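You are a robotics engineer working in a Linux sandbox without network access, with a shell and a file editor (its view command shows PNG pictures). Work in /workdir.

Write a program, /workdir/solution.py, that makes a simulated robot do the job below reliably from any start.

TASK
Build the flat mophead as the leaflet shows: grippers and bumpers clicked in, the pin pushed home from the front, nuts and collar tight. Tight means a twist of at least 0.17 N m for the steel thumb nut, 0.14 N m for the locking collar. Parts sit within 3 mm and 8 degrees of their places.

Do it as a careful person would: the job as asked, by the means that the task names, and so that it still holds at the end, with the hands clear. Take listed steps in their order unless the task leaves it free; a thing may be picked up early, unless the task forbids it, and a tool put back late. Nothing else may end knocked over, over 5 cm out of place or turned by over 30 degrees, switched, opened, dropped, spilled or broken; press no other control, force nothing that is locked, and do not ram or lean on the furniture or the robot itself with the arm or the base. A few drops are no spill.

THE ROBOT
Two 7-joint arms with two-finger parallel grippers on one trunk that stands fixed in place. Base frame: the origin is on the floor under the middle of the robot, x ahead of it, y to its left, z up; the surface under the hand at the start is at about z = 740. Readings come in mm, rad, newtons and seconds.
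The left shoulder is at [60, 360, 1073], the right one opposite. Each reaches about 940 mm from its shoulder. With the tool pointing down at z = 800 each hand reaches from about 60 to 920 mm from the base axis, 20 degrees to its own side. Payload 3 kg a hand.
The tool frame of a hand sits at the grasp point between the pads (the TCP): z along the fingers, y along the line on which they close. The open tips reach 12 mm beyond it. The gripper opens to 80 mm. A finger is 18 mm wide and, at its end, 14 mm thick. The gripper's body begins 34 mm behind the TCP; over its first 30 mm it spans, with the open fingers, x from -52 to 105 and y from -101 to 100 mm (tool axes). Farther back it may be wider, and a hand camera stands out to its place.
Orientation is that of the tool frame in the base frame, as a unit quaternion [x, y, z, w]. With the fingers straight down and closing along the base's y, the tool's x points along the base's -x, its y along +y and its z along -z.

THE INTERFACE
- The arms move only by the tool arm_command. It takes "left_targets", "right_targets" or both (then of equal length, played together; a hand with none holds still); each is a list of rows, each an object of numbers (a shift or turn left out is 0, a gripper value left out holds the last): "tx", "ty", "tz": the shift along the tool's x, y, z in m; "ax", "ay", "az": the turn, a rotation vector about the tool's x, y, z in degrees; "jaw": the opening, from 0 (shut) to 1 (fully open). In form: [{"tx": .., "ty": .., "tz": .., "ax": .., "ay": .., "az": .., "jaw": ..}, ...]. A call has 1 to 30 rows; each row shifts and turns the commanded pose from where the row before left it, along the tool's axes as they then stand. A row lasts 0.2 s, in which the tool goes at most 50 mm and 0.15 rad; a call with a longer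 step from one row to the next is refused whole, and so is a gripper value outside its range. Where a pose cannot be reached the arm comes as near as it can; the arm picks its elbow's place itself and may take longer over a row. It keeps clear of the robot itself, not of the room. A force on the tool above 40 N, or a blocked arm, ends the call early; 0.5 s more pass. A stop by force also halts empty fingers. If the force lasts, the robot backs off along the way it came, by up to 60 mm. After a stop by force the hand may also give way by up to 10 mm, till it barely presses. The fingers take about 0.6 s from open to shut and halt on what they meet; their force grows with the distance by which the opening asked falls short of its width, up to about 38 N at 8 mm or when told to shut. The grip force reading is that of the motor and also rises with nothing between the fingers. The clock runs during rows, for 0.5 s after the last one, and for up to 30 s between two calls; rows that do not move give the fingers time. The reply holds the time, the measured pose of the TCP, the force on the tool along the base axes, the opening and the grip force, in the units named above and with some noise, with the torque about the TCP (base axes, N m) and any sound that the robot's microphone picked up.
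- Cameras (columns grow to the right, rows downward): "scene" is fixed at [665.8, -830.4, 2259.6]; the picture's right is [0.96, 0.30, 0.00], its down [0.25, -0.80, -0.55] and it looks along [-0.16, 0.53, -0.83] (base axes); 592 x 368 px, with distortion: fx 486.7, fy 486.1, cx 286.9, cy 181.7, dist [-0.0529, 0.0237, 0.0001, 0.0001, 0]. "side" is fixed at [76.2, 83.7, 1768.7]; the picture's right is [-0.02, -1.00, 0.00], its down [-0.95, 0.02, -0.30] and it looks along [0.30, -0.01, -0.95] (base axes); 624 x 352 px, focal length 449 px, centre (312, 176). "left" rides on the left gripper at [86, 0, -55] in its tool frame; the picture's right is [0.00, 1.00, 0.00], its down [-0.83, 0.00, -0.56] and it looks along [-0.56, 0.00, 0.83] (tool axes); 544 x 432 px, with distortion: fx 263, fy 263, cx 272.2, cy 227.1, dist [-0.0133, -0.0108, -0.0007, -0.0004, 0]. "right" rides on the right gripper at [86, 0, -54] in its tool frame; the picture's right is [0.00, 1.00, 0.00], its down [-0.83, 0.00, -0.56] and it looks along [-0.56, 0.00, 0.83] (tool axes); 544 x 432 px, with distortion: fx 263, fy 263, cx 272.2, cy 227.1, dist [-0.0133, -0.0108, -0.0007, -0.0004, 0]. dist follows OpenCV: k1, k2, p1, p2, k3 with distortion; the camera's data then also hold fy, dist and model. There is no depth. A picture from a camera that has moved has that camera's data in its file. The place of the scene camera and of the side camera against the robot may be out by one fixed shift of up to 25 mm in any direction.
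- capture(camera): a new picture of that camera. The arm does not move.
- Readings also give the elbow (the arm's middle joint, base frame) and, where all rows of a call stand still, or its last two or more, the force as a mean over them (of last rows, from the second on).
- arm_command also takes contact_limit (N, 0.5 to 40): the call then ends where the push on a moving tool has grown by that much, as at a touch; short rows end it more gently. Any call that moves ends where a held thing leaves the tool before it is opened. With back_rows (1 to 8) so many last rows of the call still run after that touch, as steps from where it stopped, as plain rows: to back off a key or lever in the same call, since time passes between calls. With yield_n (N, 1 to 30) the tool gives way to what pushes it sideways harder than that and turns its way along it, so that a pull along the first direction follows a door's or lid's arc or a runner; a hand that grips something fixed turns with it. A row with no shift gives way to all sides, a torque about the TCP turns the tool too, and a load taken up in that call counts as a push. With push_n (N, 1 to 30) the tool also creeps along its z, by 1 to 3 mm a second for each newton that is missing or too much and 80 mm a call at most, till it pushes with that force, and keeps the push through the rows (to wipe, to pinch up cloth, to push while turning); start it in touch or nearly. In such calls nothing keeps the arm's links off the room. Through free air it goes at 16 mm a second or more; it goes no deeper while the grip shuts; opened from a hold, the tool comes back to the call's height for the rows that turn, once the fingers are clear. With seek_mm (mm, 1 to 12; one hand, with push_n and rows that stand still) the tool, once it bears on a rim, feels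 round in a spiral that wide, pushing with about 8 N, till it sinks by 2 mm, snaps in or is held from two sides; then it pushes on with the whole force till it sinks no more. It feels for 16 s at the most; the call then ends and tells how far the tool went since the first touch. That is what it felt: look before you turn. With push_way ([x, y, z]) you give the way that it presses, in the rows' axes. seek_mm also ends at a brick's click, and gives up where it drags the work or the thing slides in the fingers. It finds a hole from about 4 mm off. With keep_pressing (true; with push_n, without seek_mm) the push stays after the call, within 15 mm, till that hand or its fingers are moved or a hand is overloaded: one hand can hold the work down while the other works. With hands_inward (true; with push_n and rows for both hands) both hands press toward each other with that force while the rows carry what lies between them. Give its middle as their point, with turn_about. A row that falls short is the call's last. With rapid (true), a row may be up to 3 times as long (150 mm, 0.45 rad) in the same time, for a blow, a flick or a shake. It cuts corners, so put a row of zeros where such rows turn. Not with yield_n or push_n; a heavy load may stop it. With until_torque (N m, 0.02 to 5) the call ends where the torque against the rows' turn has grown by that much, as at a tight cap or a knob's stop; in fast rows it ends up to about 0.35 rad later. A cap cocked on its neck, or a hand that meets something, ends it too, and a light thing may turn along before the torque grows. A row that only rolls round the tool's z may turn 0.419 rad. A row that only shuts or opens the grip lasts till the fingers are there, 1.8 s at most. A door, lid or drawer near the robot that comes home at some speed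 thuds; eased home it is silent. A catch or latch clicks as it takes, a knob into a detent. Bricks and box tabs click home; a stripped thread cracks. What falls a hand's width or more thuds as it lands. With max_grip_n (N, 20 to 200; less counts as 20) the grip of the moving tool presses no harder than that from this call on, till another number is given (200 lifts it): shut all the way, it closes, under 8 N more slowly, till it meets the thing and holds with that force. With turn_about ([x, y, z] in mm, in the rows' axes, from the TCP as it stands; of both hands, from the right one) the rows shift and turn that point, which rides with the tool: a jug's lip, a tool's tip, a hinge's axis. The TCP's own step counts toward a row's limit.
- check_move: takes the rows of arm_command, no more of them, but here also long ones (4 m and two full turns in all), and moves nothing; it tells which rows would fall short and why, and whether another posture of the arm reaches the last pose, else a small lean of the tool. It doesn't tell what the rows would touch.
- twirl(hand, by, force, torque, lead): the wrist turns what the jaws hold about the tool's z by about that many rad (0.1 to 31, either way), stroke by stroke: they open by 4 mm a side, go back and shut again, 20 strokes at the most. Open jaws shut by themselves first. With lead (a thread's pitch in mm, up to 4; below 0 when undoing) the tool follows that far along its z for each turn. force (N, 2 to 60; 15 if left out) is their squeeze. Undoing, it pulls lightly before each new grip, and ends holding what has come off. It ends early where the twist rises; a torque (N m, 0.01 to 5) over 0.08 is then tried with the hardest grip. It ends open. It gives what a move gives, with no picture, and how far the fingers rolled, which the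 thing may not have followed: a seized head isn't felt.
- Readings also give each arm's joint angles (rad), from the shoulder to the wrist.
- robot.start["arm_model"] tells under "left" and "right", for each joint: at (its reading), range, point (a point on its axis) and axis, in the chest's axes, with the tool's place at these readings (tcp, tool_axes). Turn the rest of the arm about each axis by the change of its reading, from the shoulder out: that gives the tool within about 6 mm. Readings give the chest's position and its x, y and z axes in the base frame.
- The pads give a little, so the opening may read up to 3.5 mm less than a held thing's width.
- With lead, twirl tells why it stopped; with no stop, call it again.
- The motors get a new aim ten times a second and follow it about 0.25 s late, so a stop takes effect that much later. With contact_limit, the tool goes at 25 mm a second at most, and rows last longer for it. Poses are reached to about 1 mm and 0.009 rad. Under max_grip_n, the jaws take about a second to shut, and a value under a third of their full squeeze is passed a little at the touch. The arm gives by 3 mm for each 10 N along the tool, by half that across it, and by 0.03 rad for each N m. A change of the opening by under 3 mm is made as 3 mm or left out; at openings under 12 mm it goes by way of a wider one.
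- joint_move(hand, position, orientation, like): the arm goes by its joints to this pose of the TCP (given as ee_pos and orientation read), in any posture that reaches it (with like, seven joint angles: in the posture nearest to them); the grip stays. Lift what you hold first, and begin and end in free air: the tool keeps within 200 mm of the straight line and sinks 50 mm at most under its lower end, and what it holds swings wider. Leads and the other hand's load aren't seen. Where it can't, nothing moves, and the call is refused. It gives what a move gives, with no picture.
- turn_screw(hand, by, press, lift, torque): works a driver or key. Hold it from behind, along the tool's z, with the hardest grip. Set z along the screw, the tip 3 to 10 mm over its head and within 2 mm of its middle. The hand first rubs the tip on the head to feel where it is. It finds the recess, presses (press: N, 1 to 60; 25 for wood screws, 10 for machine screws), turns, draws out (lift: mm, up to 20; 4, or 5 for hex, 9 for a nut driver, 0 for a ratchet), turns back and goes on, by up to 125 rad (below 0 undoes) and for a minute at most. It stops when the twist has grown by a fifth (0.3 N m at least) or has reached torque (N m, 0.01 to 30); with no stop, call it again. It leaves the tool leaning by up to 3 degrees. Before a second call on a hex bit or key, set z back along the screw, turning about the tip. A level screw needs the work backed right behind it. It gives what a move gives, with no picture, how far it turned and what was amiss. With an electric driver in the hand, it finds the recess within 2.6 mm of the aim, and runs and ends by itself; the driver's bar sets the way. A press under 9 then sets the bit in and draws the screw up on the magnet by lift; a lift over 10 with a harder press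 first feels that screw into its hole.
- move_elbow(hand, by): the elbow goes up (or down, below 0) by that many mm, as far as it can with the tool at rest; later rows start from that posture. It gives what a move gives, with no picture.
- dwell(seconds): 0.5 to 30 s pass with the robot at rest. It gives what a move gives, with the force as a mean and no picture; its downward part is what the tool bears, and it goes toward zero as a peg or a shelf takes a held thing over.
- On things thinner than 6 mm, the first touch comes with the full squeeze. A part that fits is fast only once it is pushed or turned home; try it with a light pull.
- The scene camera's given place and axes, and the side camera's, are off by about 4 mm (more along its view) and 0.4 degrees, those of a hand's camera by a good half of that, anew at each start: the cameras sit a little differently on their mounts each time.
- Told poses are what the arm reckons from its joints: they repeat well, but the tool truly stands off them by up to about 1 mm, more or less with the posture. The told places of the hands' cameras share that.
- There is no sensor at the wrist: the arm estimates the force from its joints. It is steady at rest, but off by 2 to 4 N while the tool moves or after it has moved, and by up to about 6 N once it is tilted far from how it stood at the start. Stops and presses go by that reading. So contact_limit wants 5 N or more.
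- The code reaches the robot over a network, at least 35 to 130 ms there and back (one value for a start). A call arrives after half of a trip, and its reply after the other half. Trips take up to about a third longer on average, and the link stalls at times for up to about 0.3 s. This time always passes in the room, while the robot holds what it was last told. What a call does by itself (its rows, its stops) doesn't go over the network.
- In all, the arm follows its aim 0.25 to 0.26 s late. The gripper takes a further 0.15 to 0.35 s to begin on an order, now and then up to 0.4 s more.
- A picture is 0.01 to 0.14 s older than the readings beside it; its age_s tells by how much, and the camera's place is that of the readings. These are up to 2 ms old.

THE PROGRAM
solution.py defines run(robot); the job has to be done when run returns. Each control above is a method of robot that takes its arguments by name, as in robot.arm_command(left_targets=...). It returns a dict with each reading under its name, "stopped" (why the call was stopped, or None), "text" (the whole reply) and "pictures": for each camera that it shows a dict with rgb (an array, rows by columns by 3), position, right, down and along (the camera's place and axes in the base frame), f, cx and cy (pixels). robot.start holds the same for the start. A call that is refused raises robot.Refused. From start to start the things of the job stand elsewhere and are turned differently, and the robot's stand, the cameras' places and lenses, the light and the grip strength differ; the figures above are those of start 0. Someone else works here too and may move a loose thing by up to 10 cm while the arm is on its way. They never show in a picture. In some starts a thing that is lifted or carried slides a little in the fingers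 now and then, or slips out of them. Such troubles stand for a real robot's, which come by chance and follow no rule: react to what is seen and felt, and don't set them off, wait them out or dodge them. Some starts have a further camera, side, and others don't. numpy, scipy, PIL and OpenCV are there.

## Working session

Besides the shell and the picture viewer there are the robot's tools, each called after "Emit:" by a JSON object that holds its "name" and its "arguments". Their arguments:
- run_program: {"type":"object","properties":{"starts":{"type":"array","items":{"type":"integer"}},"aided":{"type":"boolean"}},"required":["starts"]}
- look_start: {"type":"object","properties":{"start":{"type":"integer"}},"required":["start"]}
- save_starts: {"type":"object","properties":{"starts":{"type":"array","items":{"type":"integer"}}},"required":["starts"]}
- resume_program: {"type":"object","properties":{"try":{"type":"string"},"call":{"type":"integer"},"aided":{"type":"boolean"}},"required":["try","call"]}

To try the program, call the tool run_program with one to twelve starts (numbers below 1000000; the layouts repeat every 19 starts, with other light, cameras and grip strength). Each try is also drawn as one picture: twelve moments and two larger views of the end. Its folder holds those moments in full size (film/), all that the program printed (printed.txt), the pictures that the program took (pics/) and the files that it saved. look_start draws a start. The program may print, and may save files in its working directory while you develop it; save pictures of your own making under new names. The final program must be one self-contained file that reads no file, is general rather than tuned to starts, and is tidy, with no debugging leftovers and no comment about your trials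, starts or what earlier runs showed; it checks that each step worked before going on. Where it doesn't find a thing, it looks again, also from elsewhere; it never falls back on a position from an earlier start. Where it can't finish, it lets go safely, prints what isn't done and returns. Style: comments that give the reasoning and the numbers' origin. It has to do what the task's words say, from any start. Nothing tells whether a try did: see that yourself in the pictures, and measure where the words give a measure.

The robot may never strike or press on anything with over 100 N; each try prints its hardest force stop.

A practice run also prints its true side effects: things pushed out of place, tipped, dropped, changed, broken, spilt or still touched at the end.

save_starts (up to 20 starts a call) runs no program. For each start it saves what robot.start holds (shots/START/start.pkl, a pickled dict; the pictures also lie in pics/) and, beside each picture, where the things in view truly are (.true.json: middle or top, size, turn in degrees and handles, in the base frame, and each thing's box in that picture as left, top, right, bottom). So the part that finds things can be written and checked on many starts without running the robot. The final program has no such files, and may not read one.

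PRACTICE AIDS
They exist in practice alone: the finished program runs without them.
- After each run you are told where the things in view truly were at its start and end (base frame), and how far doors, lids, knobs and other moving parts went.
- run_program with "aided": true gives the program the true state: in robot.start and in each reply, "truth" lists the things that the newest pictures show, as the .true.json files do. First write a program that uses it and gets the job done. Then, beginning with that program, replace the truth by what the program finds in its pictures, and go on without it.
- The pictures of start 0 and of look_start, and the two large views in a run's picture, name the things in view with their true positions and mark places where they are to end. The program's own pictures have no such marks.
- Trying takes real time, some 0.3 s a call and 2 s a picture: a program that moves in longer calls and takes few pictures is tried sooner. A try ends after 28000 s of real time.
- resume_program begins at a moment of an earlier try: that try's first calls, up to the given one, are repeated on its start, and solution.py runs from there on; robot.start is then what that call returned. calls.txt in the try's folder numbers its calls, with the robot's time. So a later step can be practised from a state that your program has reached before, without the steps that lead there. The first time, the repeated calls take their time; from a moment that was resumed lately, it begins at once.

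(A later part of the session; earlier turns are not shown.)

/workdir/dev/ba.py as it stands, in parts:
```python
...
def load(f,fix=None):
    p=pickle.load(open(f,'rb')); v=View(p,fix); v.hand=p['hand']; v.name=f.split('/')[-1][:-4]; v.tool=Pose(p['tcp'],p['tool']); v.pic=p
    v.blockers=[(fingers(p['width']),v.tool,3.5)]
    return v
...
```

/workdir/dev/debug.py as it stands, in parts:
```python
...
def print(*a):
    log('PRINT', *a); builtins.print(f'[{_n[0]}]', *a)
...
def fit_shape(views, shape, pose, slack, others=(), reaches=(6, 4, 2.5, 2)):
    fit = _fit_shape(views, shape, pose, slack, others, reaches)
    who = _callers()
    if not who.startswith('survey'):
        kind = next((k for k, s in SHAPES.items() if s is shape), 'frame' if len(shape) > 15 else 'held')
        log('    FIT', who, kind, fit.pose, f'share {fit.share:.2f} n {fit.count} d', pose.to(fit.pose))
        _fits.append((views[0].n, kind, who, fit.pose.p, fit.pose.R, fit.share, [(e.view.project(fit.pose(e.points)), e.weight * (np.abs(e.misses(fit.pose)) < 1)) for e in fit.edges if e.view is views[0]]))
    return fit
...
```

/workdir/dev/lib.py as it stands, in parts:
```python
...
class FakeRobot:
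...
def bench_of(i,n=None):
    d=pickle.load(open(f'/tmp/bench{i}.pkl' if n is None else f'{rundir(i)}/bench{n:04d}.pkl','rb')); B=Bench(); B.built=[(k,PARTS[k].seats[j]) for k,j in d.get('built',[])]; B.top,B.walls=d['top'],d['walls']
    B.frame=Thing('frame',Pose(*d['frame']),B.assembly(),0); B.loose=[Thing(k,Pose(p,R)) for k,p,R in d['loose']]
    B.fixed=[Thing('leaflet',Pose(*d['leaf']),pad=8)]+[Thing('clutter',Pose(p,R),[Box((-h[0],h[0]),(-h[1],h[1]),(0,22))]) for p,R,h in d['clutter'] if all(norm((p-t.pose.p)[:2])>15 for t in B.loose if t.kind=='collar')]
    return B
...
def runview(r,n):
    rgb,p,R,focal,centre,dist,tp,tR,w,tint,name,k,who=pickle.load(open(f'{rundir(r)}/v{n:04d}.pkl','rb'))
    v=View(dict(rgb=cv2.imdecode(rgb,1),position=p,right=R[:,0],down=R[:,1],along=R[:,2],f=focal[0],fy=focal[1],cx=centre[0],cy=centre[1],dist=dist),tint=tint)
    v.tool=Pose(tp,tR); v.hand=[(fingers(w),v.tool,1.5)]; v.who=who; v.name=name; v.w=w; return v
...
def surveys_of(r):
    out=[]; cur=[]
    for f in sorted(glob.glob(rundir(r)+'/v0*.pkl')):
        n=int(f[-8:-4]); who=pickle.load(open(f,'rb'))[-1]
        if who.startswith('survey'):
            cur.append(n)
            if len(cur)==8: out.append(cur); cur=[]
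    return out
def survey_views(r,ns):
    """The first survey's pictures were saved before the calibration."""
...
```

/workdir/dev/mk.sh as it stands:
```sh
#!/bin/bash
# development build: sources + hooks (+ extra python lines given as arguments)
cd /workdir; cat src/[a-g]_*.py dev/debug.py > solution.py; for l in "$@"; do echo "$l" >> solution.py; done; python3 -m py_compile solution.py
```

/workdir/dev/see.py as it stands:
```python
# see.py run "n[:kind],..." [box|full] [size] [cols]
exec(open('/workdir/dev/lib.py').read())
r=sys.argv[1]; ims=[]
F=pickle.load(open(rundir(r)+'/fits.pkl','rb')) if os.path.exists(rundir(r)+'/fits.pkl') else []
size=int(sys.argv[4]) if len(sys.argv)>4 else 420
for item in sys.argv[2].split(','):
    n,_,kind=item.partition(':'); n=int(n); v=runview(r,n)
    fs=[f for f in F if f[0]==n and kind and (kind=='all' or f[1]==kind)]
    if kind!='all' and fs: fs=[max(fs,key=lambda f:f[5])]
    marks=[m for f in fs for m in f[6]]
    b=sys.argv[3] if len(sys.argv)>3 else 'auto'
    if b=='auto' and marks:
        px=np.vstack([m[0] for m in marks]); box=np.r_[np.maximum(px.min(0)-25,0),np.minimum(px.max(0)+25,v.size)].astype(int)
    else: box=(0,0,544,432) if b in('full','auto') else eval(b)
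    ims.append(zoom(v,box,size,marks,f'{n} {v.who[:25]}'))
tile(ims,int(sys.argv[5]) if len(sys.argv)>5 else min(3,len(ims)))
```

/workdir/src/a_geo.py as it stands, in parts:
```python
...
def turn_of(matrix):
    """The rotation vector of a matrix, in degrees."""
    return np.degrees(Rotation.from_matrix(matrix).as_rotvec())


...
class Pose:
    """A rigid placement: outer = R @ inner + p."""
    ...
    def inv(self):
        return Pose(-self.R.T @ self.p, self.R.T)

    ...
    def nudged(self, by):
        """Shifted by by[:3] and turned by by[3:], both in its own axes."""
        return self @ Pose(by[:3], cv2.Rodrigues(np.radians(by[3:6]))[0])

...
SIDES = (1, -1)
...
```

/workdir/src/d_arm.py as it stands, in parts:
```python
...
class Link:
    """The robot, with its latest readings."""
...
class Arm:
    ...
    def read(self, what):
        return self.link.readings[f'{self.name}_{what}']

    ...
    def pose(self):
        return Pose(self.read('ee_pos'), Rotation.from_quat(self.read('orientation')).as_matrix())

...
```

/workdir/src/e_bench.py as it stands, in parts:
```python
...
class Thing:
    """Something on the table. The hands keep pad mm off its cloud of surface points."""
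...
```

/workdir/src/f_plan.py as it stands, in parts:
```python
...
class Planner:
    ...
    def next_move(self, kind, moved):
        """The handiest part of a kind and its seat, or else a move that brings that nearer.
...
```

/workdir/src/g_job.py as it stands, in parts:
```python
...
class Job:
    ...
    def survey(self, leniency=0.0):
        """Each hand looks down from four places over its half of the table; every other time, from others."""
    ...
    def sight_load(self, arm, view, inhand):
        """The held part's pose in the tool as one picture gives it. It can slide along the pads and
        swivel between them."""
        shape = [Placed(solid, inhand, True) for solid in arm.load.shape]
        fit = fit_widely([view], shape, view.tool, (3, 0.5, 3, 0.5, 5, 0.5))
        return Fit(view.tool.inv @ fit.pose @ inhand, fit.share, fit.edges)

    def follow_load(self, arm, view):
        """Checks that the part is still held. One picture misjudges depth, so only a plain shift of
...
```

```bash
cd /workdir && python3 - <<'E'
exec(open('/workdir/dev/lib.py').read())
import time
for r,n in (('38/118',440),):
    S=surveys_of(r)
    for ns in S[3:6]:
        B=bench_of(r,n); B.fast=[s for k,s in B.built if k in('gripper','bumper','nut')]
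        t=time.time(); B.survey(survey_views(r,ns)); print([k for k,s in B.built][-3:],[(t.kind,t.pose) for t in B.loose],[t.pose.p[:2].round() for t in B.fixed[1:]],round(time.time()-t))
        link=Link(FakeRobot(4)); arms=[Arm(link,x) for x in('left','right')]; P=Planner(B,arms)
        p=P.next_move('socket',[]); print('   ',p and (p.cost,p.arm.name,p.start@p.grip,p.place,p.flipped))
E
sed -n '515,524p' runs/038_start118/calls.txt | cut -c1-200
```

```text
['clamp', 'nut', 'nut'] [('collar', (750.1, -107.3, 740.0; yaw 0.0, lean 0.0)), ('pin', (542.9, 21.0, 745.0; yaw -177.0, lean 0.5)), ('socket', (621.7, 10.5, 778.0; yaw -87.0, lean 67.7))] [array([ 619., -279.]), array([494.,  10.])] 7
    (np.float64(8.004481400504792), 'left', (619.1, 65.0, 801.8; yaw 92.6, lean 25.0), (737.5, 137.5, 740.0; yaw 90.0, lean 0.0), False)
['clamp', 'nut', 'nut'] [('collar', (712.4, 85.4, 740.0; yaw 0.0, lean 0.0)), ('pin', (560.2, 21.8, 745.0; yaw 0.8, lean 4.5)), ('socket', (621.1, 10.2, 777.9; yaw -87.6, lean 68.0))] [array([ 619., -279.]), array([501.,  11.])] 6
    (np.float64(7.903879416240596), 'left', (619.2, 64.8, 801.5; yaw 92.0, lean 25.0), (762.5, 162.5, 740.0; yaw 120.0, lean 0.0), False)
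['clamp', 'nut', 'nut'] [('collar', (712.1, 87.2, 740.0; yaw 0.0, lean 0.0)), ('pin', (543.1, 21.2, 744.9; yaw -176.9, lean 2.2)), ('socket', (622.0, 10.7, 777.1; yaw -86.7, lean 67.0))] [array([ 619., -279.]), array([494.,  10.])] 7
    (np.float64(7.883925059805267), 'left', (619.2, 64.9, 801.6; yaw 93.0, lean 25.0), (737.5, 212.5, 740.0; yaw 150.0, lean 0.0), False)
515 1005.8 s arm_command
516 1007.0 s arm_command
517 1008.1 s arm_command
518 1009.2 s arm_command
519 1012.7 s joint_move
520 1013.5 s arm_command
521 1014.8 s arm_command
522 1015.7 s arm_command
523 1016.7 s arm_command
524 1020.0 s joint_move
```

```bash
cd /workdir && dev/mk.sh "BUILT=[('gripper',i) for i in range(4)]+[('bumper',0),('bumper',1),('fork',0),('clamp',0),('clamp',1),('nut',0),('nut',1),('socket',0)]" && python3 dev/lg.py 38/118 512 528 '^(?!.*FIT)' 170
```

```text
513 push_pin_home R 1 (562.8 24.8 792.9 -172.9 47.2) F[ 0.5 -2. -3. ] w0.0
514 push_pin_home R 3 (566.8 19.7 787.0 -174.8 40.2) F[ 1.1 -1.2 -2.4] w0.0
515 push_pin_home R 11 {cl: (8.769)} (577.5 22.2 788.4 -175.1 40.1) F[-1. -0.5 -0.8] w0.0
516 push_pin_home R 3 (563.2 24.9 792.0 -172.8 47.4) F[ 2.1 -1.9 -1.6] w0.0
517 push_pin_home R 1 (562.3 24.8 792.5 -172.8 47.4) F[ 0 -1.5 -2.8] w30.0
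518 insert_pin L 2 (630.3 151.8 830.6 -138.9 0.2) F[ 0.6 -0.6 -0.9] w0.0
519 try_routes L J (440.2 370.0 1034.2 -0.1 19.9) F[ 1.1 -1.9 0.4] w0.0
520 try_routes L 1 (440.0 370.1 1035.7 -0.2 19.9) F[ 0.5 -2.5 0.4] w0.0
520 PRINT Trouble: the pin is not home.
521 stand_clear R 1 (562.9 24.7 792.1 -172.8 47.4) F[-0.4 -2.1 -1.5] w35.9
522 stand_clear R 2 (562.3 25.1 841.9 -172.8 47.2) F[ 0.7 -2.4 -2.6] w35.9
523 try_routes R 1 (563.0 24.5 869.7 -172.8 47.3) F[-0.6 -1.9 -2. ] w35.9
524 try_routes R J (440.4 -369.8 1034.5 0.0 20.0) F[-2.1 -1.3 0.5] w35.9
525 try_routes R 1 (439.4 -370.0 1034.7 0.0 20.1) F[-1.8 -1. 0.9] w35.9
526 survey L 1 (440.1 370.1 1035.6 -0.0 20.0) F[-1.5 -1.4 0.4] w79.4
527 survey L J (409.9 324.7 1035.1 -0.1 20.0) F[-0.3 1.2 -0.1] w79.4
```

Emit:
{"name": "resume_program", "arguments": {"try": "038_start118", "call": 524}}

```text
start 118: the program ran to its end; ended at 1514 s after 275 calls; force stops 1, the hardest at 40 N; side effects: none; picture: runs/039_start118/film.png
truly, at the start (base frame, mm): bare mop frame middle [610.0, 23.0, 766.0], turned -89.0 degrees; saddle clamp middle [457.0, 106.0, 748.0], turned 41.0 degrees; saddle clamp middle [482.0, -134.0, 748.0], turned 78.0 degrees; swivel fork middle [746.0, 56.0, 762.0], turned -30.0 degrees; pole socket middle [582.0, -206.0, 788.0], turned 163.0 degrees; pivot pin middle [478.0, -54.0, 747.0], turned 78.0 degrees; cloth gripper middle [509.0, 205.0, 747.0], turned -133.0 degrees; cloth gripper middle [545.0, 270.0, 747.0], turned 99.0 degrees; cloth gripper middle [627.0, 358.0, 747.0], turned -82.0 degrees; cloth gripper middle [605.0, 276.0, 747.0], turned 89.0 degrees; end bumper middle [712.0, 330.0, 748.0], turned -57.0 degrees; steel thumb nut middle [491.0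, -210.0, 747.0], turned 117.0 degrees; end bumper middle [726.0, -226.0, 748.0], turned -69.0 degrees; steel thumb nut middle [443.0, -265.0, 747.0], turned -156.0 degrees; locking collar middle [750.0, -105.0, 751.0], turned -65.0 degrees; socket stand middle [620.0, -280.0, 751.0], turned -90.0 degrees
truly, at the end (base frame, mm): bare mop frame middle [622.0, 24.0, 766.0], turned -85.0 degrees; saddle clamp middle [626.0, -28.0, 766.0], turned -86.0 degrees; saddle clamp middle [618.0, 75.0, 766.0], turned 95.0 degrees; swivel fork middle [622.0, 24.0, 772.0], turned -85.0 degrees; pole socket middle [622.0, 24.0, 816.0], turned 95.0 degrees; pivot pin middle [615.0, 23.0, 784.0], turned 94.0 degrees; cloth gripper middle [588.0, 146.0, 758.0], turned -114.0 degrees; cloth gripper middle [656.0, -98.0, 758.0], turned 28.0 degrees; cloth gripper middle [636.0, 149.0, 758.0], turned -85.0 degrees; cloth gripper middle [608.0, -102.0, 758.0], turned 94.0 degrees; end bumper middle [608.0, 199.0, 758.0], turned -85.0 degrees; steel thumb nut middle [627.0, -40.0, 781.0], turned 152.0 degrees; end bumper middle [636.0, -151.0, 759.0], turned 95.0 degrees; steel thumb nut middle [617.0, 88.0, 781.0], turned -140.0 degrees; locking collar middle [622.0, 24.0, 857.0], turned -17.0 degrees; socket stand middle [620.0, -280.0, 751.0], turned -90.0 degrees
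[32] slide socket [-1.52  0.14  0.89] [ 0.57 -3.12 -0.41]
[78] Trouble in fitting the pin: the part was not found, or no hand can get at it.
[127] Trouble in fitting the pin: the pin has shifted far in the fingers.
[275] The mophead is built.
[275] cpu 39 pics 69
```

```bash
cd /workdir && python3 dev/lg.py 39/118 18 160 '^(?!.*FIT (refit_frame|fit_from))(?!.* survey )' 210 | grep -v "FIT" | cut -c1-260; grep -n "FIT.*held" runs/039_start118/log.txt | sed -n '1,200p' | awk -F' ' '{print $1,$2,$4,$(NF-11),$(NF-10)}' | head -0
```

```text
18 SURVEY frame (620.0 22.1 740.0 -85.1 0.0) leaf (827.5 -22.5 740.0 -90.0 0.0) ((402.5) (-497.5) (510.0)) {1: (535.0)} [(collar (750.0 -106.5 740.0 0.0 0.0)) (pin (559.8 22.1 745.2 2.1 4.0)) (socket (621.0 10.5 7
18 fix [(array([ 1.55 -0.23 3.45]) array([-0.41 -0.13 4.75] dtype=float32)) (array([-0.96 -0.13 0.25]) array([-0.32 -0.09 4.89] dtype=float32))]
18 STEP fitting the socket
18 PLAN socket (socket (8.0) left grasp (618.8 64.9 801.6 92.4 25.0) w 31.7 seat None tool (737.5 138.9 799.5 -91.0 42.7))
19 try_routes L J (619.0 64.6 916.8 92.5 25.1) F[-1.1 1.4 -1.6] w79.4
20 take L 1 (618.9 64.8 916.9 92.5 25.1) F[-1.2 1.4 -1.4] w43.5
22 take L 3 (619.9 67.4 846.1 91.6 28.7) F[ 1.7 0.6 -1.7] w43.5
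24 take L 2 (619.2 66.4 831.7 92.9 29.4) F[-2. 1.9 -0.5] w43.5
25 take L 8 {cl: 8} (621.8 67.7 802.7 92.4 29.2) F[-2. 2.3 3.3] w43.5
26 grip L 1 (620.9 67.5 802.8 92.5 29.7) F[-0.2 3.2 3.5] w31.7
28 grip L 2 (621.1 66.3 827.0 92.5 29.7) F[ 1.4 0.4 -2.7] w31.7
29 try_routes L 2 (620.6 66.3 869.6 92.5 29.7) F[-0.4 0.5 -2.1] w31.7
30 try_routes L J (737.8 139.7 869.9 -91.0 44.4) F[-0.4 1.3 -0.3] w31.7
31 try_routes L 1 (737.6 139.5 861.7 -91.5 44.4) F[0.3 1.8 1.6] w31.7
32 PRINT slide socket [-1.52 0.14 0.89] [ 0.57 -3.12 -0.41]
33 lay L 14 {cl: 8} (737.3 140.6 806.6 -91.1 41.0) F[ 1.3 1.8 -1.5] w31.7
34 lay L 7 {cl: 5} (737.1 141.0 801.9 -91.2 41.1) F[0.5 1.7 0.5] w31.7 STOP5 touch
35 let_go L 1 (737.3 141.0 802.2 -91.1 41.3) F[-0.1 2.1 1. ] w41.6
36 move_aside L 2 (737.3 141.1 861.8 -91.1 41.3) F[-0.3 0.7 -0.9] w41.6
37 try_routes L 2 (737.3 141.4 909.9 -91.1 41.3) F[ 0.6 2.4 -1.6] w41.6
38 try_routes L J (439.7 370.5 1034.9 -0.2 19.8) F[-1.7 -1.4 1.4] w41.6
39 try_routes L 1 (440.0 369.3 1034.8 0.2 19.9) F[-2.4 -0.3 1.3] w41.6
40 survey L 1 (440.3 369.4 1035.2 0.3 20.4) F[-3.3 -0.1 0.9] w79.6
41 survey L J (410.1 324.3 1034.9 -0.0 19.9) F[-0.3 0.3 -0.2] w79.6
43 survey L J (410.3 79.4 1034.6 0.1 19.9) F[-0.7 0.5 0.2] w79.6
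45 survey L J (640.2 79.6 1035.2 0.1 20.1) F[-1.8 -1.9 0.1] w79.6
47 survey L J (640.6 324.0 1034.8 0.1 20.1) F[-0.7 -1.4 -0.5] w79.6
49 survey L J (439.7 369.9 1034.9 0.1 20.1) F[-0.2 -0.1 -0.6] w79.6
50 survey R J (409.8 -324.6 1034.6 0.0 20.0) F[-1.6 -1.8 -1. ] w80.0
52 survey R J (410.2 -80.1 1035.1 -0.1 19.8) F[-0.8 -1.3 0.5] w80.0
54 survey R J (640.3 -79.7 1034.7 0.1 20.0) F[-1.4 -0.8 1. ] w80.0
56 survey R J (640.1 -324.0 1034.3 0.1 20.0) F[-0.9 -1.2 0.2] w80.0
58 survey R J (440.8 -369.5 1034.9 0.1 20.0) F[ 0.1 -2.5 0.1] w80.0
58 SURVEY frame (619.9 22.3 740.0 -85.1 0.0) leaf (827.5 -25.0 740.0 -90.0 0.0) ((402.5) (-497.5) (510.0)) {1: (535.0)} [(socket (737.2 142.2 740.0 89.8 0.0)) (collar (749.9 -106.6 740.0 0.0 0.0)) (pin (559.9 21.6
58 fix [(array([ 1.55 -0.23 3.45]) array([-0.41 -0.13 4.75] dtype=float32)) (array([-0.96 -0.13 0.25]) array([-0.32 -0.09 4.89] dtype=float32))]
58 PLAN socket (socket (0.3) left grasp (737.2 142.2 812.0 -90.2 0.0) w 31.7 seat (0.0 0.0 28.5 -0.0 0.0) tool (619.9 22.3 840.5 -85.1 0.0))
59 try_routes L J (737.7 142.2 927.1 -90.2 0.2) F[-1.8 -0.6 1.3] w79.6
60 try_routes L 1 (736.2 142.4 926.8 -90.2 0.2) F[0 0.6 1.1] w79.6
61 take L 1 (736.3 142.6 926.7 -90.2 0.3) F[-0.3 -0.6 1.1] w43.7
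63 take L 3 (737.1 142.5 857.5 -90.5 0.3) F[-1.3 1.4 2.3] w43.7
65 take L 2 (736.7 143.1 841.9 -90.5 0.3) F[ 0.8 -0.9 1.4] w43.7
66 take L 8 {cl: 8} (736.6 142.9 812.2 -90.5 0.3) F[-2.4 0.6 2.6] w43.7
67 grip L 1 (736.6 143.8 812.3 -90.5 0.1) F[-1.3 -0.3 2. ] w31.5
69 grip L 2 (737.2 143.2 837.9 -90.5 0.1) F[-0.8 2. -2.1] w31.5
70 try_routes L J (619.6 23.1 911.9 -83.4 0.4) F[-0.5 1.2 -1.6] w31.5
72 mount L 2 (621.1 23.0 877.3 -83.4 0.5) F[-0.4 0.8 0.6] w31.5
74 lower L 3 (619.9 24.8 869.3 -83.4 0.2) F[ 0.3 -0.6 1.2] w31.5
75 lower L 23 {cl: 5} (620.1 24.3 840.2 -83.8 0.2) F[-1.5 0.6 3.3] w31.5 STOP23 touch
76 let_go L 1 (620.1 24.3 840.3 -83.8 0.1) F[-1.6 0.5 3.5] w41.6
77 mount L 3 (619.8 24.7 890.6 -83.8 0.1) F[-0.5 -0.6 -0.6] w41.6
78 STEP fitting the pin
78 PLAN pin None
78 PRINT Trouble in fitting the pin: the part was not found or no hand can get at it.
78 STEP fitting the pin
79 stand_clear L 1 (619.9 24.7 890.4 -83.8 0.1) F[-0.5 -0.6 -0.6] w47.7
80 stand_clear L 2 (619.4 24.8 940.1 -83.8 0.2) F[-1.8 -1. -1.8] w47.7
81 try_routes L J (440.2 370.2 1035.2 0.4 19.8) F[ 0.8 -0.5 -0.3] w47.7
98 SURVEY frame (619.9 22.1 740.0 -85.0 0.0) leaf (827.5 -22.5 740.0 -90.0 0.0) ((402.5) (-497.5) (510.0)) {1: (535.0)} [(collar (749.9 -106.6 740.0 0.0 0.0)) (pin (542.1 21.6 746.2 -178.9 2.1))] clutter [array([ 
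98 fix [(array([ 1.55 -0.23 3.45]) array([-0.41 -0.13 4.75] dtype=float32)) (array([-0.96 -0.13 0.25]) array([-0.32 -0.09 4.89] dtype=float32))]
98 STEP fitting the pin
98 PLAN pin (pin (14.7) left grasp (548.9 21.7 754.2 1.1 12.0) w 13.5 seat (0.0 -14.4 44.0 90.0 0.0) tool (466.4 -66.4 755.9 -45.0 20.1))
99 try_routes L J (548.6 21.8 910.0 1.2 12.1) F[-0.8 0.2 -0.6] w79.6
100 try_routes L 2 (549.3 21.2 869.2 1.2 12.1) F[-0.3 -0.1 2. ] w79.6
101 take L 1 (549.1 21.2 869.2 1.2 12.1) F[-0.3 -0.1 1.7] w25.6
103 take L 3 (550.5 22.2 799.9 1.3 12.7) F[-0.1 1.2 1. ] w25.6
105 take L 2 (548.7 23.5 786.2 1.3 12.7) F[-0.6 -0.7 0.7] w25.6
106 take L 8 {cl: 8} (549.3 22.6 755.7 1.3 12.7) F[0.6 1.3 1.5] w25.6
107 grip L 1 (549.3 22.5 755.7 1.3 12.6) F[0.4 1.2 1.5] w13.9
109 grip L 2 (549.0 22.8 781.4 1.2 12.5) F[ 0.6 0.5 -1.5] w13.9
110 try_routes L 3 (548.8 22.6 870.6 1.3 12.5) F[-0.1 -1.7 -1.1] w13.9
111 try_routes L J (467.0 -66.9 815.5 -44.9 20.0) F[0.6 1.8 0.4] w13.9
113 lay L 14 {cl: 8} (467.5 -67.4 761.4 -45.2 20.0) F[-0.7 0 0.6] w13.9
114 lay L 7 {cl: 5} (467.1 -66.9 756.2 -45.3 20.2) F[0.4 1.1 0.7] w13.9 STOP7 touch
115 let_go L 1 (467.0 -66.9 756.2 -45.3 20.2) F[ 0.4 0.8 -0.2] w17.9
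116 regrip_pin L 11 (474.9 -74.4 759.5 -44.5 39.9) F[-0.7 -2.2 -0.5] w17.9
118 regrip_pin L 1 (474.9 -74.3 758.3 -45.0 40.1) F[ 0.1 -3.4 -1.1] w17.9
119 regrip_pin L 7 {cl: 5} (474.4 -74.3 754.9 -44.9 39.8) F[ 0.3 -3.2 -0.2] w17.9 STOP7 touch
120 regrip_pin L 2 (474.2 -74.3 756.0 -44.9 39.8) F[ 1. -2.9 -1.2] w17.9
121 grip L 1 (474.2 -74.3 755.9 -44.9 39.8) F[ 0.9 -2.8 -1.3] w14.1
123 grip L 2 (474.2 -73.6 782.4 -44.9 39.8) F[-0.7 -2.1 -2.4] w14.1
124 try_routes L 2 (474.5 -73.7 834.4 -44.9 39.9) F[-0.9 -2.5 -2.9] w14.1
125 try_routes L J (499.5 11.3 1030.0 -174.1 48.4) F[-0.6 -0.5 -0.7] w14.1
126 try_routes L 7 (499.3 10.3 788.6 -174.5 48.4) F[0.1 0.1 0.7] w14.1
127 PRINT Trouble in fitting the pin: the pin has shifted far in the fingers.
127 STEP fitting the pin
128 stand_clear L 13 {cl: 15} (499.3 11.4 849.3 -174.6 48.4) F[ 0.4 1.6 -3.1] w14.1
129 try_routes L J (471.3 -62.8 813.3 -179.3 42.3) F[-1.7 3.3 0.2] w14.1
130 set_down L 30 {cl: 6} (471.9 -63.0 755.2 -179.1 42.5) F[0 0.9 0.7] w14.1 STOP26 touch
131 let_go L 1 (471.9 -62.9 755.2 -179.1 42.5) F[0 1. 0.7] w23.9
132 stand_clear L 1 (471.9 -63.0 755.2 -179.1 42.5) F[0 1. 0.6] w30.0
133 stand_clear L 2 (472.5 -62.3 805.0 -179.3 42.3) F[-0.2 0.4 -1.3] w30.0
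134 try_routes L 1 (472.7 -62.7 835.3 -179.3 42.3) F[-0.3 1.2 -0.5] w30.0
135 try_routes L J (439.5 370.3 1035.2 0.0 20.0) F[-0.5 -0.3 -0.8] w30.0
136 try_routes L 1 (440.9 369.3 1035.3 -0.2 20.0) F[-2.4 0.3 -0.3] w30.0
155 SURVEY frame (619.9 22.3 740.0 -85.1 0.0) leaf (827.5 -25.0 740.0 -90.0 0.0) ((402.5) (-497.5) (510.0)) {1: (535.0)} [(collar (749.9 -106.7 740.0 0.0 0.0)) (pin (487.9 -63.7 747.2 0.8 5.3))] clutter [array([ 61
155 fix [(array([ 1.55 -0.23 3.45]) array([-0.41 -0.13 4.75] dtype=float32)) (array([-0.96 -0.13 0.25]) array([-0.32 -0.09 4.89] dtype=float32))]
155 STEP fitting the pin
155 PLAN pin (pin (1.5) right grasp (479.9 -63.8 754.7 -179.2 0.0) w 13.5 seat (0.0 -14.4 44.0 90.0 0.0) tool (468.1 -106.9 754.5 45.0 0.7))
156 try_routes R J (480.2 -63.4 870.1 -179.2 0.2) F[-0.1 -0.8 -0.1] w80.0
157 try_routes R 1 (479.2 -63.7 869.4 -179.3 0.1) F[-0.6 -1.4 -0.3] w80.0
158 take R 1 (479.2 -63.7 869.4 -179.3 0.2) F[-0.5 -1.3 -0.4] w25.5
160 take R 3 (480.4 -60.3 799.2 -177.9 0.5) F[-2.2 -2.6 1.1] w25.5
```

View /workdir/runs/039_start118/film.png

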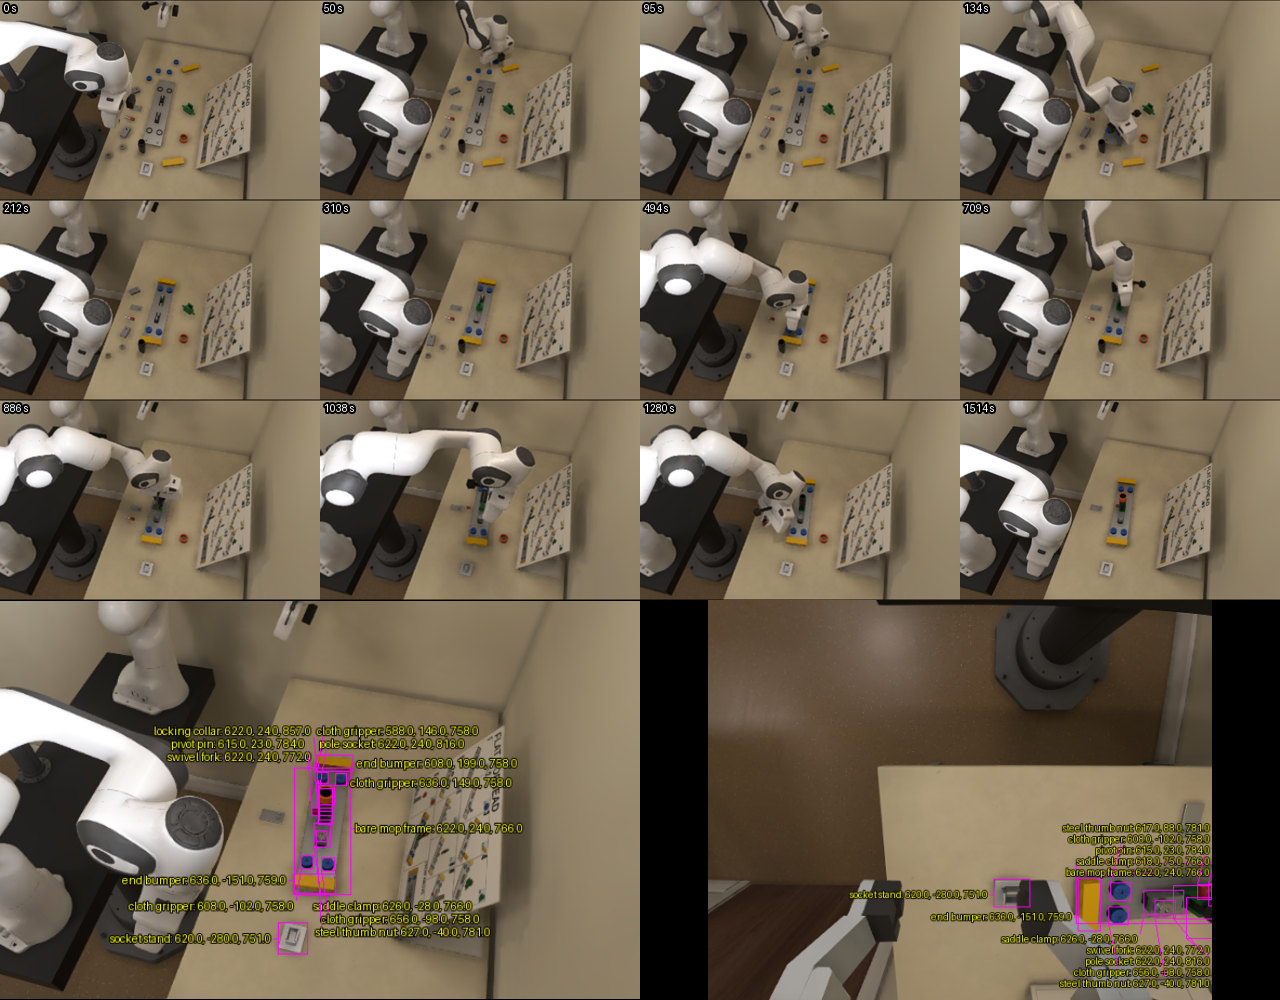

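```bash
cd /workdir && grep -E "^\[(122|127|112) .*FIT" runs/039_start118/log.txt | cut -c1-220; grep -E "FIT sight_load.*(aim|grip)" runs/039_start118/log.txt | awk '{print $1,$(NF-10),$(NF-9),$(NF-8),$(NF-7)}' | tail -12;  python3 dev/see.py 39/118 "122:held,127:held" "172,200,372,400" 420 2
```

```text
[112 t1182]     FIT sight_load<follow_load<lay<regrip_pin<insert_pin held (467.9, -67.9, 815.3; yaw -44.9, lean 20.4) share 0.85 n 87 d [-1.08 -0.08  0.79  0.03 -0.43  0.09]
[122 t1196]     FIT grip<regrip_pin<insert_pin pin (462.6, -62.9, 748.3; yaw 133.8, lean 8.6) share 0.73 n 110 d [ 0.01  0.46 -0.34  0.    0.78 -0.75]
[122 t1196]     FIT grip<regrip_pin<insert_pin pin (462.6, -62.9, 748.3; yaw 134.3, lean 8.5) share 0.83 n 110 d [-1.99 -0.04  0.01 -0.   -0.09  0.49]
[122 t1196]     FIT sight_load<grip<regrip_pin<insert_pin held (474.7, -73.0, 756.2; yaw -45.4, lean 39.8) share 0.72 n 118 d [ 0.49  1.37 -0.44 -0.42 -0.04  0.22]
[122 t1196]     FIT sight_load<grip<regrip_pin<insert_pin held (474.7, -72.8, 756.9; yaw -45.3, lean 39.5) share 0.69 n 118 d [-2.41  0.16 -0.45  0.09 -0.27 -0.1 ]
[122 t1196]     FIT sight_load<grip<regrip_pin<insert_pin held (474.7, -72.9, 756.4; yaw -45.3, lean 39.8) share 0.71 n 118 d [ 3.12  0.12 -0.09  0.08 -0.   -0.08]
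[122 t1196]     FIT sight_load<grip<regrip_pin<insert_pin held (474.7, -72.9, 756.5; yaw -45.3, lean 39.9) share 0.67 n 110 d [ 0.2   0.11 -3.16  0.06  0.14 -0.06]
[122 t1196]     FIT sight_load<grip<regrip_pin<insert_pin held (474.7, -72.8, 756.7; yaw -45.3, lean 39.6) share 0.70 n 118 d [ 0.41  0.13  2.68  0.07 -0.22 -0.08]
[122 t1196]     FIT sight_load<grip<regrip_pin<insert_pin held (474.7, -72.9, 756.5; yaw -45.3, lean 40.5) share 0.64 n 106 d [ 0.25  0.16 -0.17  0.1  -4.26 -0.1 ]
[122 t1196]     FIT sight_load<grip<regrip_pin<insert_pin held (474.7, -72.9, 756.7; yaw -45.3, lean 38.5) share 0.65 n 85 d [ 0.37  0.11 -0.36  0.09  3.67 -0.1 ]
[122 t1196]     FIT sight_load<grip<regrip_pin<insert_pin held (474.7, -72.8, 756.9; yaw -45.3, lean 39.5) share 0.69 n 118 d [-2.41  0.16 -0.45  0.09 -0.27 -0.1 ]
[122 t1196]     FIT sight_load<grip<regrip_pin<insert_pin held (474.7, -72.9, 756.4; yaw -45.3, lean 39.8) share 0.71 n 118 d [ 3.12  0.12 -0.09  0.08 -0.   -0.08]
[122 t1196]     FIT sight_load<grip<regrip_pin<insert_pin held (474.7, -72.9, 756.5; yaw -45.3, lean 39.9) share 0.67 n 110 d [ 0.2   0.11 -3.16  0.06  0.14 -0.06]
[122 t1196]     FIT sight_load<grip<regrip_pin<insert_pin held (474.7, -72.8, 756.7; yaw -45.3, lean 39.6) share 0.70 n 118 d [ 0.41  0.13  2.68  0.07 -0.22 -0.08]
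[122 t1196]     FIT sight_load<grip<regrip_pin<insert_pin held (474.7, -72.9, 756.5; yaw -45.3, lean 40.5) share 0.64 n 106 d [ 0.25  0.16 -0.17  0.1  -4.26 -0.1 ]
[122 t1196]     FIT sight_load<grip<regrip_pin<insert_pin held (474.7, -72.9, 756.7; yaw -45.3, lean 38.5) share 0.65 n 85 d [ 0.37  0.11 -0.36  0.09  3.67 -0.1 ]
[127 t1203]     FIT sight_load<follow_load<aim<insert_pin held (499.8, 10.1, 789.6; yaw -174.8, lean 48.0) share 0.45 n 123 d [ 0.84  1.2  -0.54 -0.31 -0.31  0.16]
[127 t1203]     FIT sight_load<follow_load<aim<insert_pin held (501.0, 9.8, 793.7; yaw -174.6, lean 50.4) share 0.28 n 124 d [ 0.8   0.43 -1.83  0.13  2.36 -0.17]
[127 t1203]     FIT sight_load<follow_load<aim<insert_pin held (499.8, 9.8, 789.2; yaw -174.5, lean 48.6) share 0.54 n 129 d [ 2.71  0.3   0.23  0.22  0.56 -0.22]
[127 t1203]     FIT sight_load<follow_load<aim<insert_pin held (499.9, 9.6, 786.5; yaw -174.0, lean 49.5) share 0.44 n 113 d [-2.03  0.29 -1.11  0.35  0.89 -0.35]
[127 t1203]     FIT sight_load<follow_load<aim<insert_pin held (496.2, 9.1, 793.4; yaw -174.3, lean 54.0) share 0.32 n 102 d [ 0.71  0.36 -2.46  0.16  5.42 -0.19]
[127 t1203]     FIT sight_load<follow_load<aim<insert_pin held (499.8, 9.6, 789.4; yaw -174.1, lean 48.4) share 0.54 n 130 d [ 0.13  0.29 -0.1   0.31 -5.12 -0.27]
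[127 t1203]     FIT sight_load<follow_load<aim<insert_pin held (499.7, 9.6, 790.5; yaw -174.2, lean 45.6) share 0.47 n 96 d [ 0.83  0.26 -0.92  0.26  2.08 -0.27]
[127 t1203]     FIT sight_load<follow_load<aim<insert_pin held (500.9, 9.5, 792.6; yaw -174.2, lean 51.7) share 0.32 n 115 d [ 0.29  0.43 -1.4   0.24  3.16 -0.27]
[127 t1203]     FIT sight_load<follow_load<aim<insert_pin held (499.7, 9.6, 789.6; yaw -174.2, lean 45.4) share 0.48 n 96 d [ 3.19  0.2  -0.33  0.25 -3.21 -0.23]
[127 t1203]     FIT sight_load<follow_load<aim<insert_pin held (499.9, 9.6, 786.5; yaw -174.0, lean 49.5) share 0.44 n 113 d [-2.03  0.29 -1.11  0.35  0.89 -0.35]
[127 t1203]     FIT sight_load<follow_load<aim<insert_pin held (496.2, 9.1, 793.4; yaw -174.3, lean 54.0) share 0.32 n 102 d [ 0.71  0.36 -2.46  0.16  5.42 -0.19]
[127 t1203]     FIT sight_load<follow_load<aim<insert_pin held (499.8, 9.6, 789.4; yaw -174.1, lean 48.4) share 0.54 n 130 d [ 0.13  0.29 -0.1   0.31 -5.12 -0.27]
[127 t1203]     FIT sight_load<follow_load<aim<insert_pin held (499.7, 9.6, 790.5; yaw -174.2, lean 45.6) share 0.47 n 96 d [ 0.83  0.26 -0.92  0.26  2.08 -0.27]
[165 0.58 n 88 d
[165 share 0.44 n 90
[165 0.55 n 88 d
[165 0.62 n 89 d
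[170 share 0.96 n 84
[180 n 106 d [
[185 0.91 n 99 d
[194 0.88 n 106 d
[196 0.90 n 108 d
[217 0.95 n 93 d
[222 0.97 n 96 d
[224 n 95 d [
```

View /workdir/pics/m1.png

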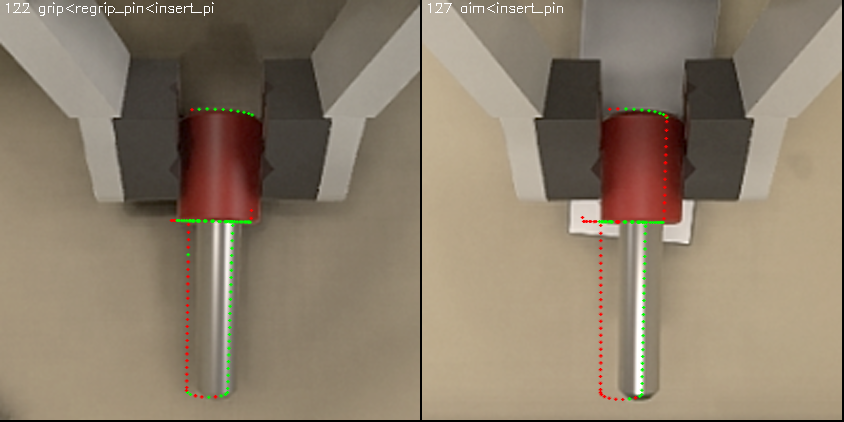

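```bash
cd /workdir && cat dev/y4.py
```

```text
# replay of the held part's tracking on logged pictures
exec(open('/workdir/dev/lib.py').read())
import types
job=Job.__new__(Job)
kinds=sys.argv[2].split(',')
for d in sorted(sum((glob.glob(f'/workdir/runs/{int(b):03d}_*') for b in sys.argv[1].split(',')),[])):
    r=d.split('/')[-1].replace('_start','/')
    if not os.path.exists(d+'/fits.pkl'): continue
    F=pickle.load(open(d+'/fits.pkl','rb')); seq=[]
    for f in F:
        if f[2].startswith('grip'):
            if seq and seq[-1][0]==f[0]:
                if f[5]>seq[-1][3]+0.05: seq[-1]=(f[0],f[1],Pose(f[3],f[4]),f[5])
            else: seq.append((f[0],f[1],Pose(f[3],f[4]),f[5]))
        elif f[2].startswith('sight_load') and '<grip' not in f[2] and seq[-1][0]!=f[0]: seq.append((f[0],None,None,0))
    arm=None
    for n,kind,pose,_ in seq:
        if kind:
            arm=None
            if kind not in kinds: continue
            v=runview(r,n); arm=types.SimpleNamespace(load=Thing(kind,pose),inhand=v.tool.inv@pose,width=v.w,held_width=v.w)
            arm.sighted=job.sight_load(arm,v,arm.inhand)
        elif arm:
            v=runview(r,n); b=arm.inhand; arm.width=v.w; s0=arm.sighted.share
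            try: job.follow_load(arm,v)
            except Trouble as t: print(r,n,t,turn_of((arm.inhand@b.inv).R),round(arm.sighted.share,2)); arm=None; continue
            if arm.inhand is not b: print(r,n,arm.load.kind,(arm.inhand@b.inv).p,turn_of((arm.inhand@b.inv).R),round(s0,2),round(arm.sighted.share,2))
```

```bash
cd /workdir && cat > dev/y5.py <<'E'
# replay of the held pin's tracking on logged pictures, with the old and the new fit
exec(open('/workdir/dev/lib.py').read())
import types
def new_widely(views, shape, pose, slack, others=()):
    best = max((fit_shape(views, shape, pose, slack, others, reaches) for reaches in ((8, 5, 3, 2), (2.5, 2))), key=lambda fit: fit.share)
    steps = [sign * step for step in np.diag(slack) if step.max() >= 2 for sign in SIDES]
    for step in steps * 2:
        if best.share < 0.75:
            fit = fit_shape(views, shape, best.pose.nudged(step), slack, others, (5, 3, 2, 2))
            best = fit if fit.share > best.share + 0.05 else best
    return best
old_widely=fit_widely
job=Job.__new__(Job)
kinds=sys.argv[2].split(',')
res={0:[],1:[]}
for d in sorted(sum((glob.glob(f'/workdir/runs/{int(b):03d}_*') for b in sys.argv[1].split(',')),[])):
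    r=d.split('/')[-1].replace('_start','/')
    if not os.path.exists(d+'/fits.pkl'): continue
    F=pickle.load(open(d+'/fits.pkl','rb')); seq=[]
    for f in F:
        if f[2].startswith('grip'):
            if seq and seq[-1][0]==f[0]:
                if f[5]>seq[-1][3]+0.05: seq[-1]=(f[0],f[1],Pose(f[3],f[4]),f[5])
            else: seq.append((f[0],f[1],Pose(f[3],f[4]),f[5]))
        elif f[2].startswith('sight_load') and '<grip' not in f[2] and seq[-1][0]!=f[0]: seq.append((f[0],None,None,0))
    for w,fit_widely in enumerate((old_widely,new_widely)):
      arm=None
      for n,kind,pose,_ in seq:
        if kind:
            arm=None
            if kind not in kinds: continue
            v=runview(r,n); arm=types.SimpleNamespace(load=Thing(kind,pose),inhand=v.tool.inv@pose,width=v.w,held_width=v.w)
            arm.sighted=job.sight_load(arm,v,arm.inhand); res[w].append((arm.sighted.share,abs(arm.sighted.pose.p[1]-arm.inhand.p[1])))
        elif arm:
            v=runview(r,n); b=arm.inhand; arm.width=v.w; s0=arm.sighted.share
            try: job.follow_load(arm,v)
            except Trouble as t: print('old new'.split()[w],r,n,t,round(arm.sighted.share,2)); arm=None; continue
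            if arm.inhand is not b: print('old new'.split()[w],r,n,arm.load.kind,(arm.inhand@b.inv).p,turn_of((arm.inhand@b.inv).R),round(s0,2),round(arm.sighted.share,2))
for w in res: print(w,np.percentile(res[w],[0,5,50,95,100],axis=0).T)
E
python3 dev/y5.py 35,36,38,39 pin > /tmp/a.txt & python3 dev/y5.py 36,38 nut,clamp,socket,collar,fork > /tmp/b.txt; wait; cat /tmp/a.txt /tmp/b.txt
```

```text
old 035/56 434 pin [ 0.9   0.81 -0.97] [-0.26  0.02  0.12] 0.73 0.86
new 035/56 434 pin [ 1.07  0.81 -1.14] [-0.25  0.01  0.11] 0.74 0.86
old 035/58 477 pin [0.35 0.02 0.41] [-0.43 -4.93  0.34] 0.84 0.8
new 035/58 477 pin [0.27 0.02 0.48] [-0.44 -4.99  0.35] 0.84 0.8
old 035/59 465 pin [-2.43  0.1   1.5 ] [-0.07 -0.55  0.05] 0.9 0.8
new 035/59 465 pin [-2.44  0.09  1.5 ] [-0.07 -0.52  0.05] 0.9 0.8
old 035/63 418 pin [-0.85 -1.35  0.86] [ 0.48  0.16 -0.31] 0.74 0.91
new 035/63 418 pin [-0.71 -1.36  0.72] [ 0.49  0.01 -0.31] 0.76 0.91
old 035/64 432 pin [ 1.96  0.87 -0.88] [-0.7  -0.18  3.23] 0.28 0.85
new 035/64 432 pin [ 0.58  0.93 -0.34] [-0.59  0.67  3.02] 0.29 0.76
old 035/65 495 pin [-0.9  -1.3   0.87] [ 0.42  0.1  -0.27] 0.74 0.77
new 035/65 495 pin [-0.9  -1.3   0.87] [ 0.42  0.1  -0.27] 0.74 0.77
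old 036/67 33 pin [-0.44  0.05  1.61] [-0.08 -3.99  0.39] 0.78 0.95
old 036/67 511 pin [ 1.64  0.46 -0.86] [-0.03 -5.8  -0.05] 0.84 0.84
new 036/67 33 pin [-0.44  0.05  1.61] [-0.08 -3.99  0.39] 0.78 0.95
new 036/67 502 pin [ 1.42  0.42 -0.82] [-0.24  0.29  0.15] 0.87 0.81
new 036/67 511 pin [ 0.26  0.05 -0.28] [ 0.19 -5.72 -0.17] 0.81 0.83
old 036/68 426 pin [-1.63 -1.    1.64] [ 0.78  2.06 -0.46] 0.66 0.59
old 036/68 428 pin [-0.6   0.32  0.6 ] [ 0.22  8.06 -0.23] 0.59 0.57
new 036/68 426 pin [-1.49 -0.98  1.55] [ 0.83 -1.02 -0.51] 0.65 0.61
new 036/68 428 pin [-1.04  1.26  0.95] [ 1.26  9.87 -1.17] 0.61 0.81
old 036/70 443 pin [-2.15 -0.04  1.42] [-0.02 -1.98  0.11] 0.7 0.92
new 036/70 443 pin [-2.08 -0.02  1.37] [-0.01 -1.97  0.07] 0.71 0.94
old 036/95 407 pin [ 0.6   1.07 -0.6 ] [-0.23  0.05  0.11] 0.7 0.54
old 038/117 458 pin [-0.86 -0.04  2.56] [ 0.09 -4.5  -0.31] 0.9 0.79
new 038/117 458 pin [-0.88 -0.04  2.58] [ 0.09 -4.64 -0.31] 0.9 0.8
old 038/118 484 pin [ 1.41  0.02 -1.86] [-0.66 -0.29  0.6 ] 0.89 0.86
old 038/120 407 pin [-0.92 -1.09  0.96] [ 0.22  0.07 -0.08] 0.69 0.8
new 038/120 407 pin [-0.77 -1.08  0.83] [ 0.22 -0.03 -0.08] 0.69 0.79
old 038/121 413 pin [-4.33 -0.07  2.35] [-0.01 -2.39  0.08] 0.66 0.91
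new 038/121 413 pin [-4.4  -0.07  2.46] [-0.   -2.27  0.05] 0.71 0.93
old 039/118 127 the pin has shifted far in the fingers 0.72
0 [[0.28 0.67 0.83 0.92 0.94]
 [0.   0.   0.01 0.06 1.58]]
1 [[0.29 0.69 0.83 0.93 0.94]
 [0.   0.   0.01 0.06 1.25]]
old 036/109 211 clamp [-0.47  0.01  1.57] [0.09 1.22 0.03] 0.89 0.87
new 036/109 211 clamp [-0.46  0.01  1.57] [0.12 1.22 0.05] 0.9 0.88
old 036/67 253 the clamp has shifted far in the fingers 0.92
new 036/67 253 the clamp has shifted far in the fingers 0.92
old 036/71 357 socket [1.12 0.1  0.06] [ 0.07 -1.98  0.08] 0.87 0.82
new 036/71 357 socket [1.01 0.11 0.1 ] [ 0.09 -1.83  0.07] 0.88 0.83
old 036/72 210 clamp [-0.16 -0.12  2.28] [-0.12 -0.11  0.31] 0.81 0.75
new 036/72 210 clamp [-0.15 -0.13  2.27] [-0.13 -0.09  0.35] 0.81 0.75
old 036/73 465 collar [-0.28 -0.1   0.6 ] [-0.03 -1.53 -0.  ] 0.93 0.91
new 036/73 465 collar [-0.32 -0.07  0.63] [-0.06 -1.51 -0.  ] 0.95 0.94
old 038/116 203 clamp [-0.58 -0.04  3.44] [0.32 1.38 0.13] 0.94 0.82
new 038/116 203 clamp [-0.58 -0.04  3.44] [0.39 1.35 0.11] 0.95 0.82
old 038/117 406 socket [-0.46  0.05  1.01] [ 0.09 -0.6   0.18] 0.89 0.86
new 038/117 406 socket [-0.46  0.05  1.01] [ 0.09 -0.6   0.18] 0.89 0.86
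old 038/118 280 clamp [-0.78  0.    0.14] [ 0.2   0.7  -0.13] 0.85 0.89
old 038/123 387 socket [ 0.66  0.39 -0.64] [ 0.18 -0.7   0.29] 0.77 0.91
new 038/123 387 socket [ 0.71  0.39 -0.63] [ 0.17 -0.76  0.3 ] 0.78 0.89
old 038/147 207 clamp [-0.75 -0.02  1.31] [ 0.    1.33 -0.07] 0.9 0.93
old 038/147 231 clamp [-0.46 -0.05  1.68] [-0.07 -0.51 -0.06] 0.84 0.88
new 038/147 207 clamp [-0.71 -0.02  1.3 ] [-0.03  1.34 -0.08] 0.92 0.93
new 038/147 231 clamp [-0.45 -0.04  1.67] [-0.06 -0.49 -0.08] 0.84 0.87
0 [[0.68 0.77 0.88 0.98 1.  ]
 [0.   0.   0.03 0.16 0.35]]
1 [[0.7  0.77 0.88 0.98 1.  ]
 [0.   0.   0.03 0.17 0.35]]
```

```bash
cd /workdir && cat > dev/y6.py <<'E'
exec(open('/workdir/dev/lib.py').read())
rows=[]
for d in sorted(sum((glob.glob(f'/workdir/runs/{int(b):03d}_*') for b in '35,36,38,39'.split(',')),[])):
    r=d.split('/')[-1].replace('_start','/'); F=pickle.load(open(d+'/fits.pkl','rb')); seq={}
    for f in F:
        if f[2].startswith('grip') and f[1]=='pin' and 'insert_pin' in f[2]:
            if f[0] not in seq or f[5]>seq[f[0]][1]+0.05: seq[f[0]]=(Pose(f[3],f[4]),f[5])
    for n,(P,s) in seq.items():
        v=runview(r,n); h=v.tool.inv@P
        rows.append((h.p[1],h((32,0,0))[1],h((-9,0,0))[1],s)); print(r,n,np.array(rows[-1]),end=' | ')
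print(); rows=np.array(rows); print(np.median(rows,0),np.std(rows,0))
E
python3 dev/y6.py
```

```text
035/55 425 [-0.5  -0.02 -0.63  0.83] | 035/56 429 [-0.44 -0.61 -0.4   0.72] | 035/57 396 [1.88 2.77 1.63 0.67] | 035/57 456 [1.68 1.94 1.6  0.75] | 035/57 506 [0.36 0.72 0.26 0.88] | 035/58 472 [ 0.45 -0.32  0.67  0.86] | 035/59 443 [0.13 0.14 0.12 0.89] | 035/60 433 [ 0.31 -1.05  0.7   0.82] | 035/61 400 [-1.4  -1.42 -1.39  0.72] | 035/62 416 [-0.36 -1.19 -0.12  0.95] | 035/63 413 [1.49 1.14 1.59 0.76] | 035/64 481 [0.49 1.26 0.27 0.7 ] | 035/65 490 [1.3  0.98 1.38 0.7 ] | 035/66 481 [-0.02 -0.33  0.07  0.71] | 036/109 488 [ 0.16 -0.64  0.38  0.91] | 036/114 403 [-0.83 -1.74 -0.57  0.86] | 036/67 497 [0.38 0.2  0.43 0.85] | 036/68 413 [-0.43  1.61 -1.01  0.68] | 036/69 406 [-0.3  -0.92 -0.12  0.85] | 036/70 453 [-0.44 -1.21 -0.22  0.91] | 036/71 489 [-0.09 -0.37 -0.01  0.95] | 036/72 451 [ 0.01 -0.46  0.14  0.76] | 036/73 424 [-0.26 -0.74 -0.12  0.75] | 036/76 423 [-0.3  -0.87 -0.14  0.88] | 036/90 471 [-0.47 -0.81 -0.38  0.77] | 036/95 402 [ 0.22  1.09 -0.02  0.89] | 038/115 428 [-0.53 -1.06 -0.38  0.87] | 038/116 400 [-0.35 -1.04 -0.15  0.77] | 038/117 468 [ 0.31 -0.99  0.68  0.86] | 038/118 463 [-0.1   0.22 -0.19  0.9 ] | 038/119 404 [0.52 1.34 0.28 0.82] | 038/120 402 [1.11 0.45 1.29 0.71] | 038/121 423 [-0.72 -0.55 -0.76  0.73] | 038/122 445 [-0.02 -0.35  0.08  0.76] | 038/123 419 [0.32 0.67 0.22 0.94] | 038/124 429 [0.13 0.26 0.1  0.88] | 038/128 482 [-0.2  -1.    0.03  0.87] | 038/147 484 [-0.12 -0.99  0.12  0.88] | 039/118 122 [ 0.01  0.4  -0.1   0.83] | 039/118 180 [0.21 0.16 0.23 0.88] | 
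[-0.   -0.34  0.07  0.84] [0.66 1.01 0.66 0.08]
```

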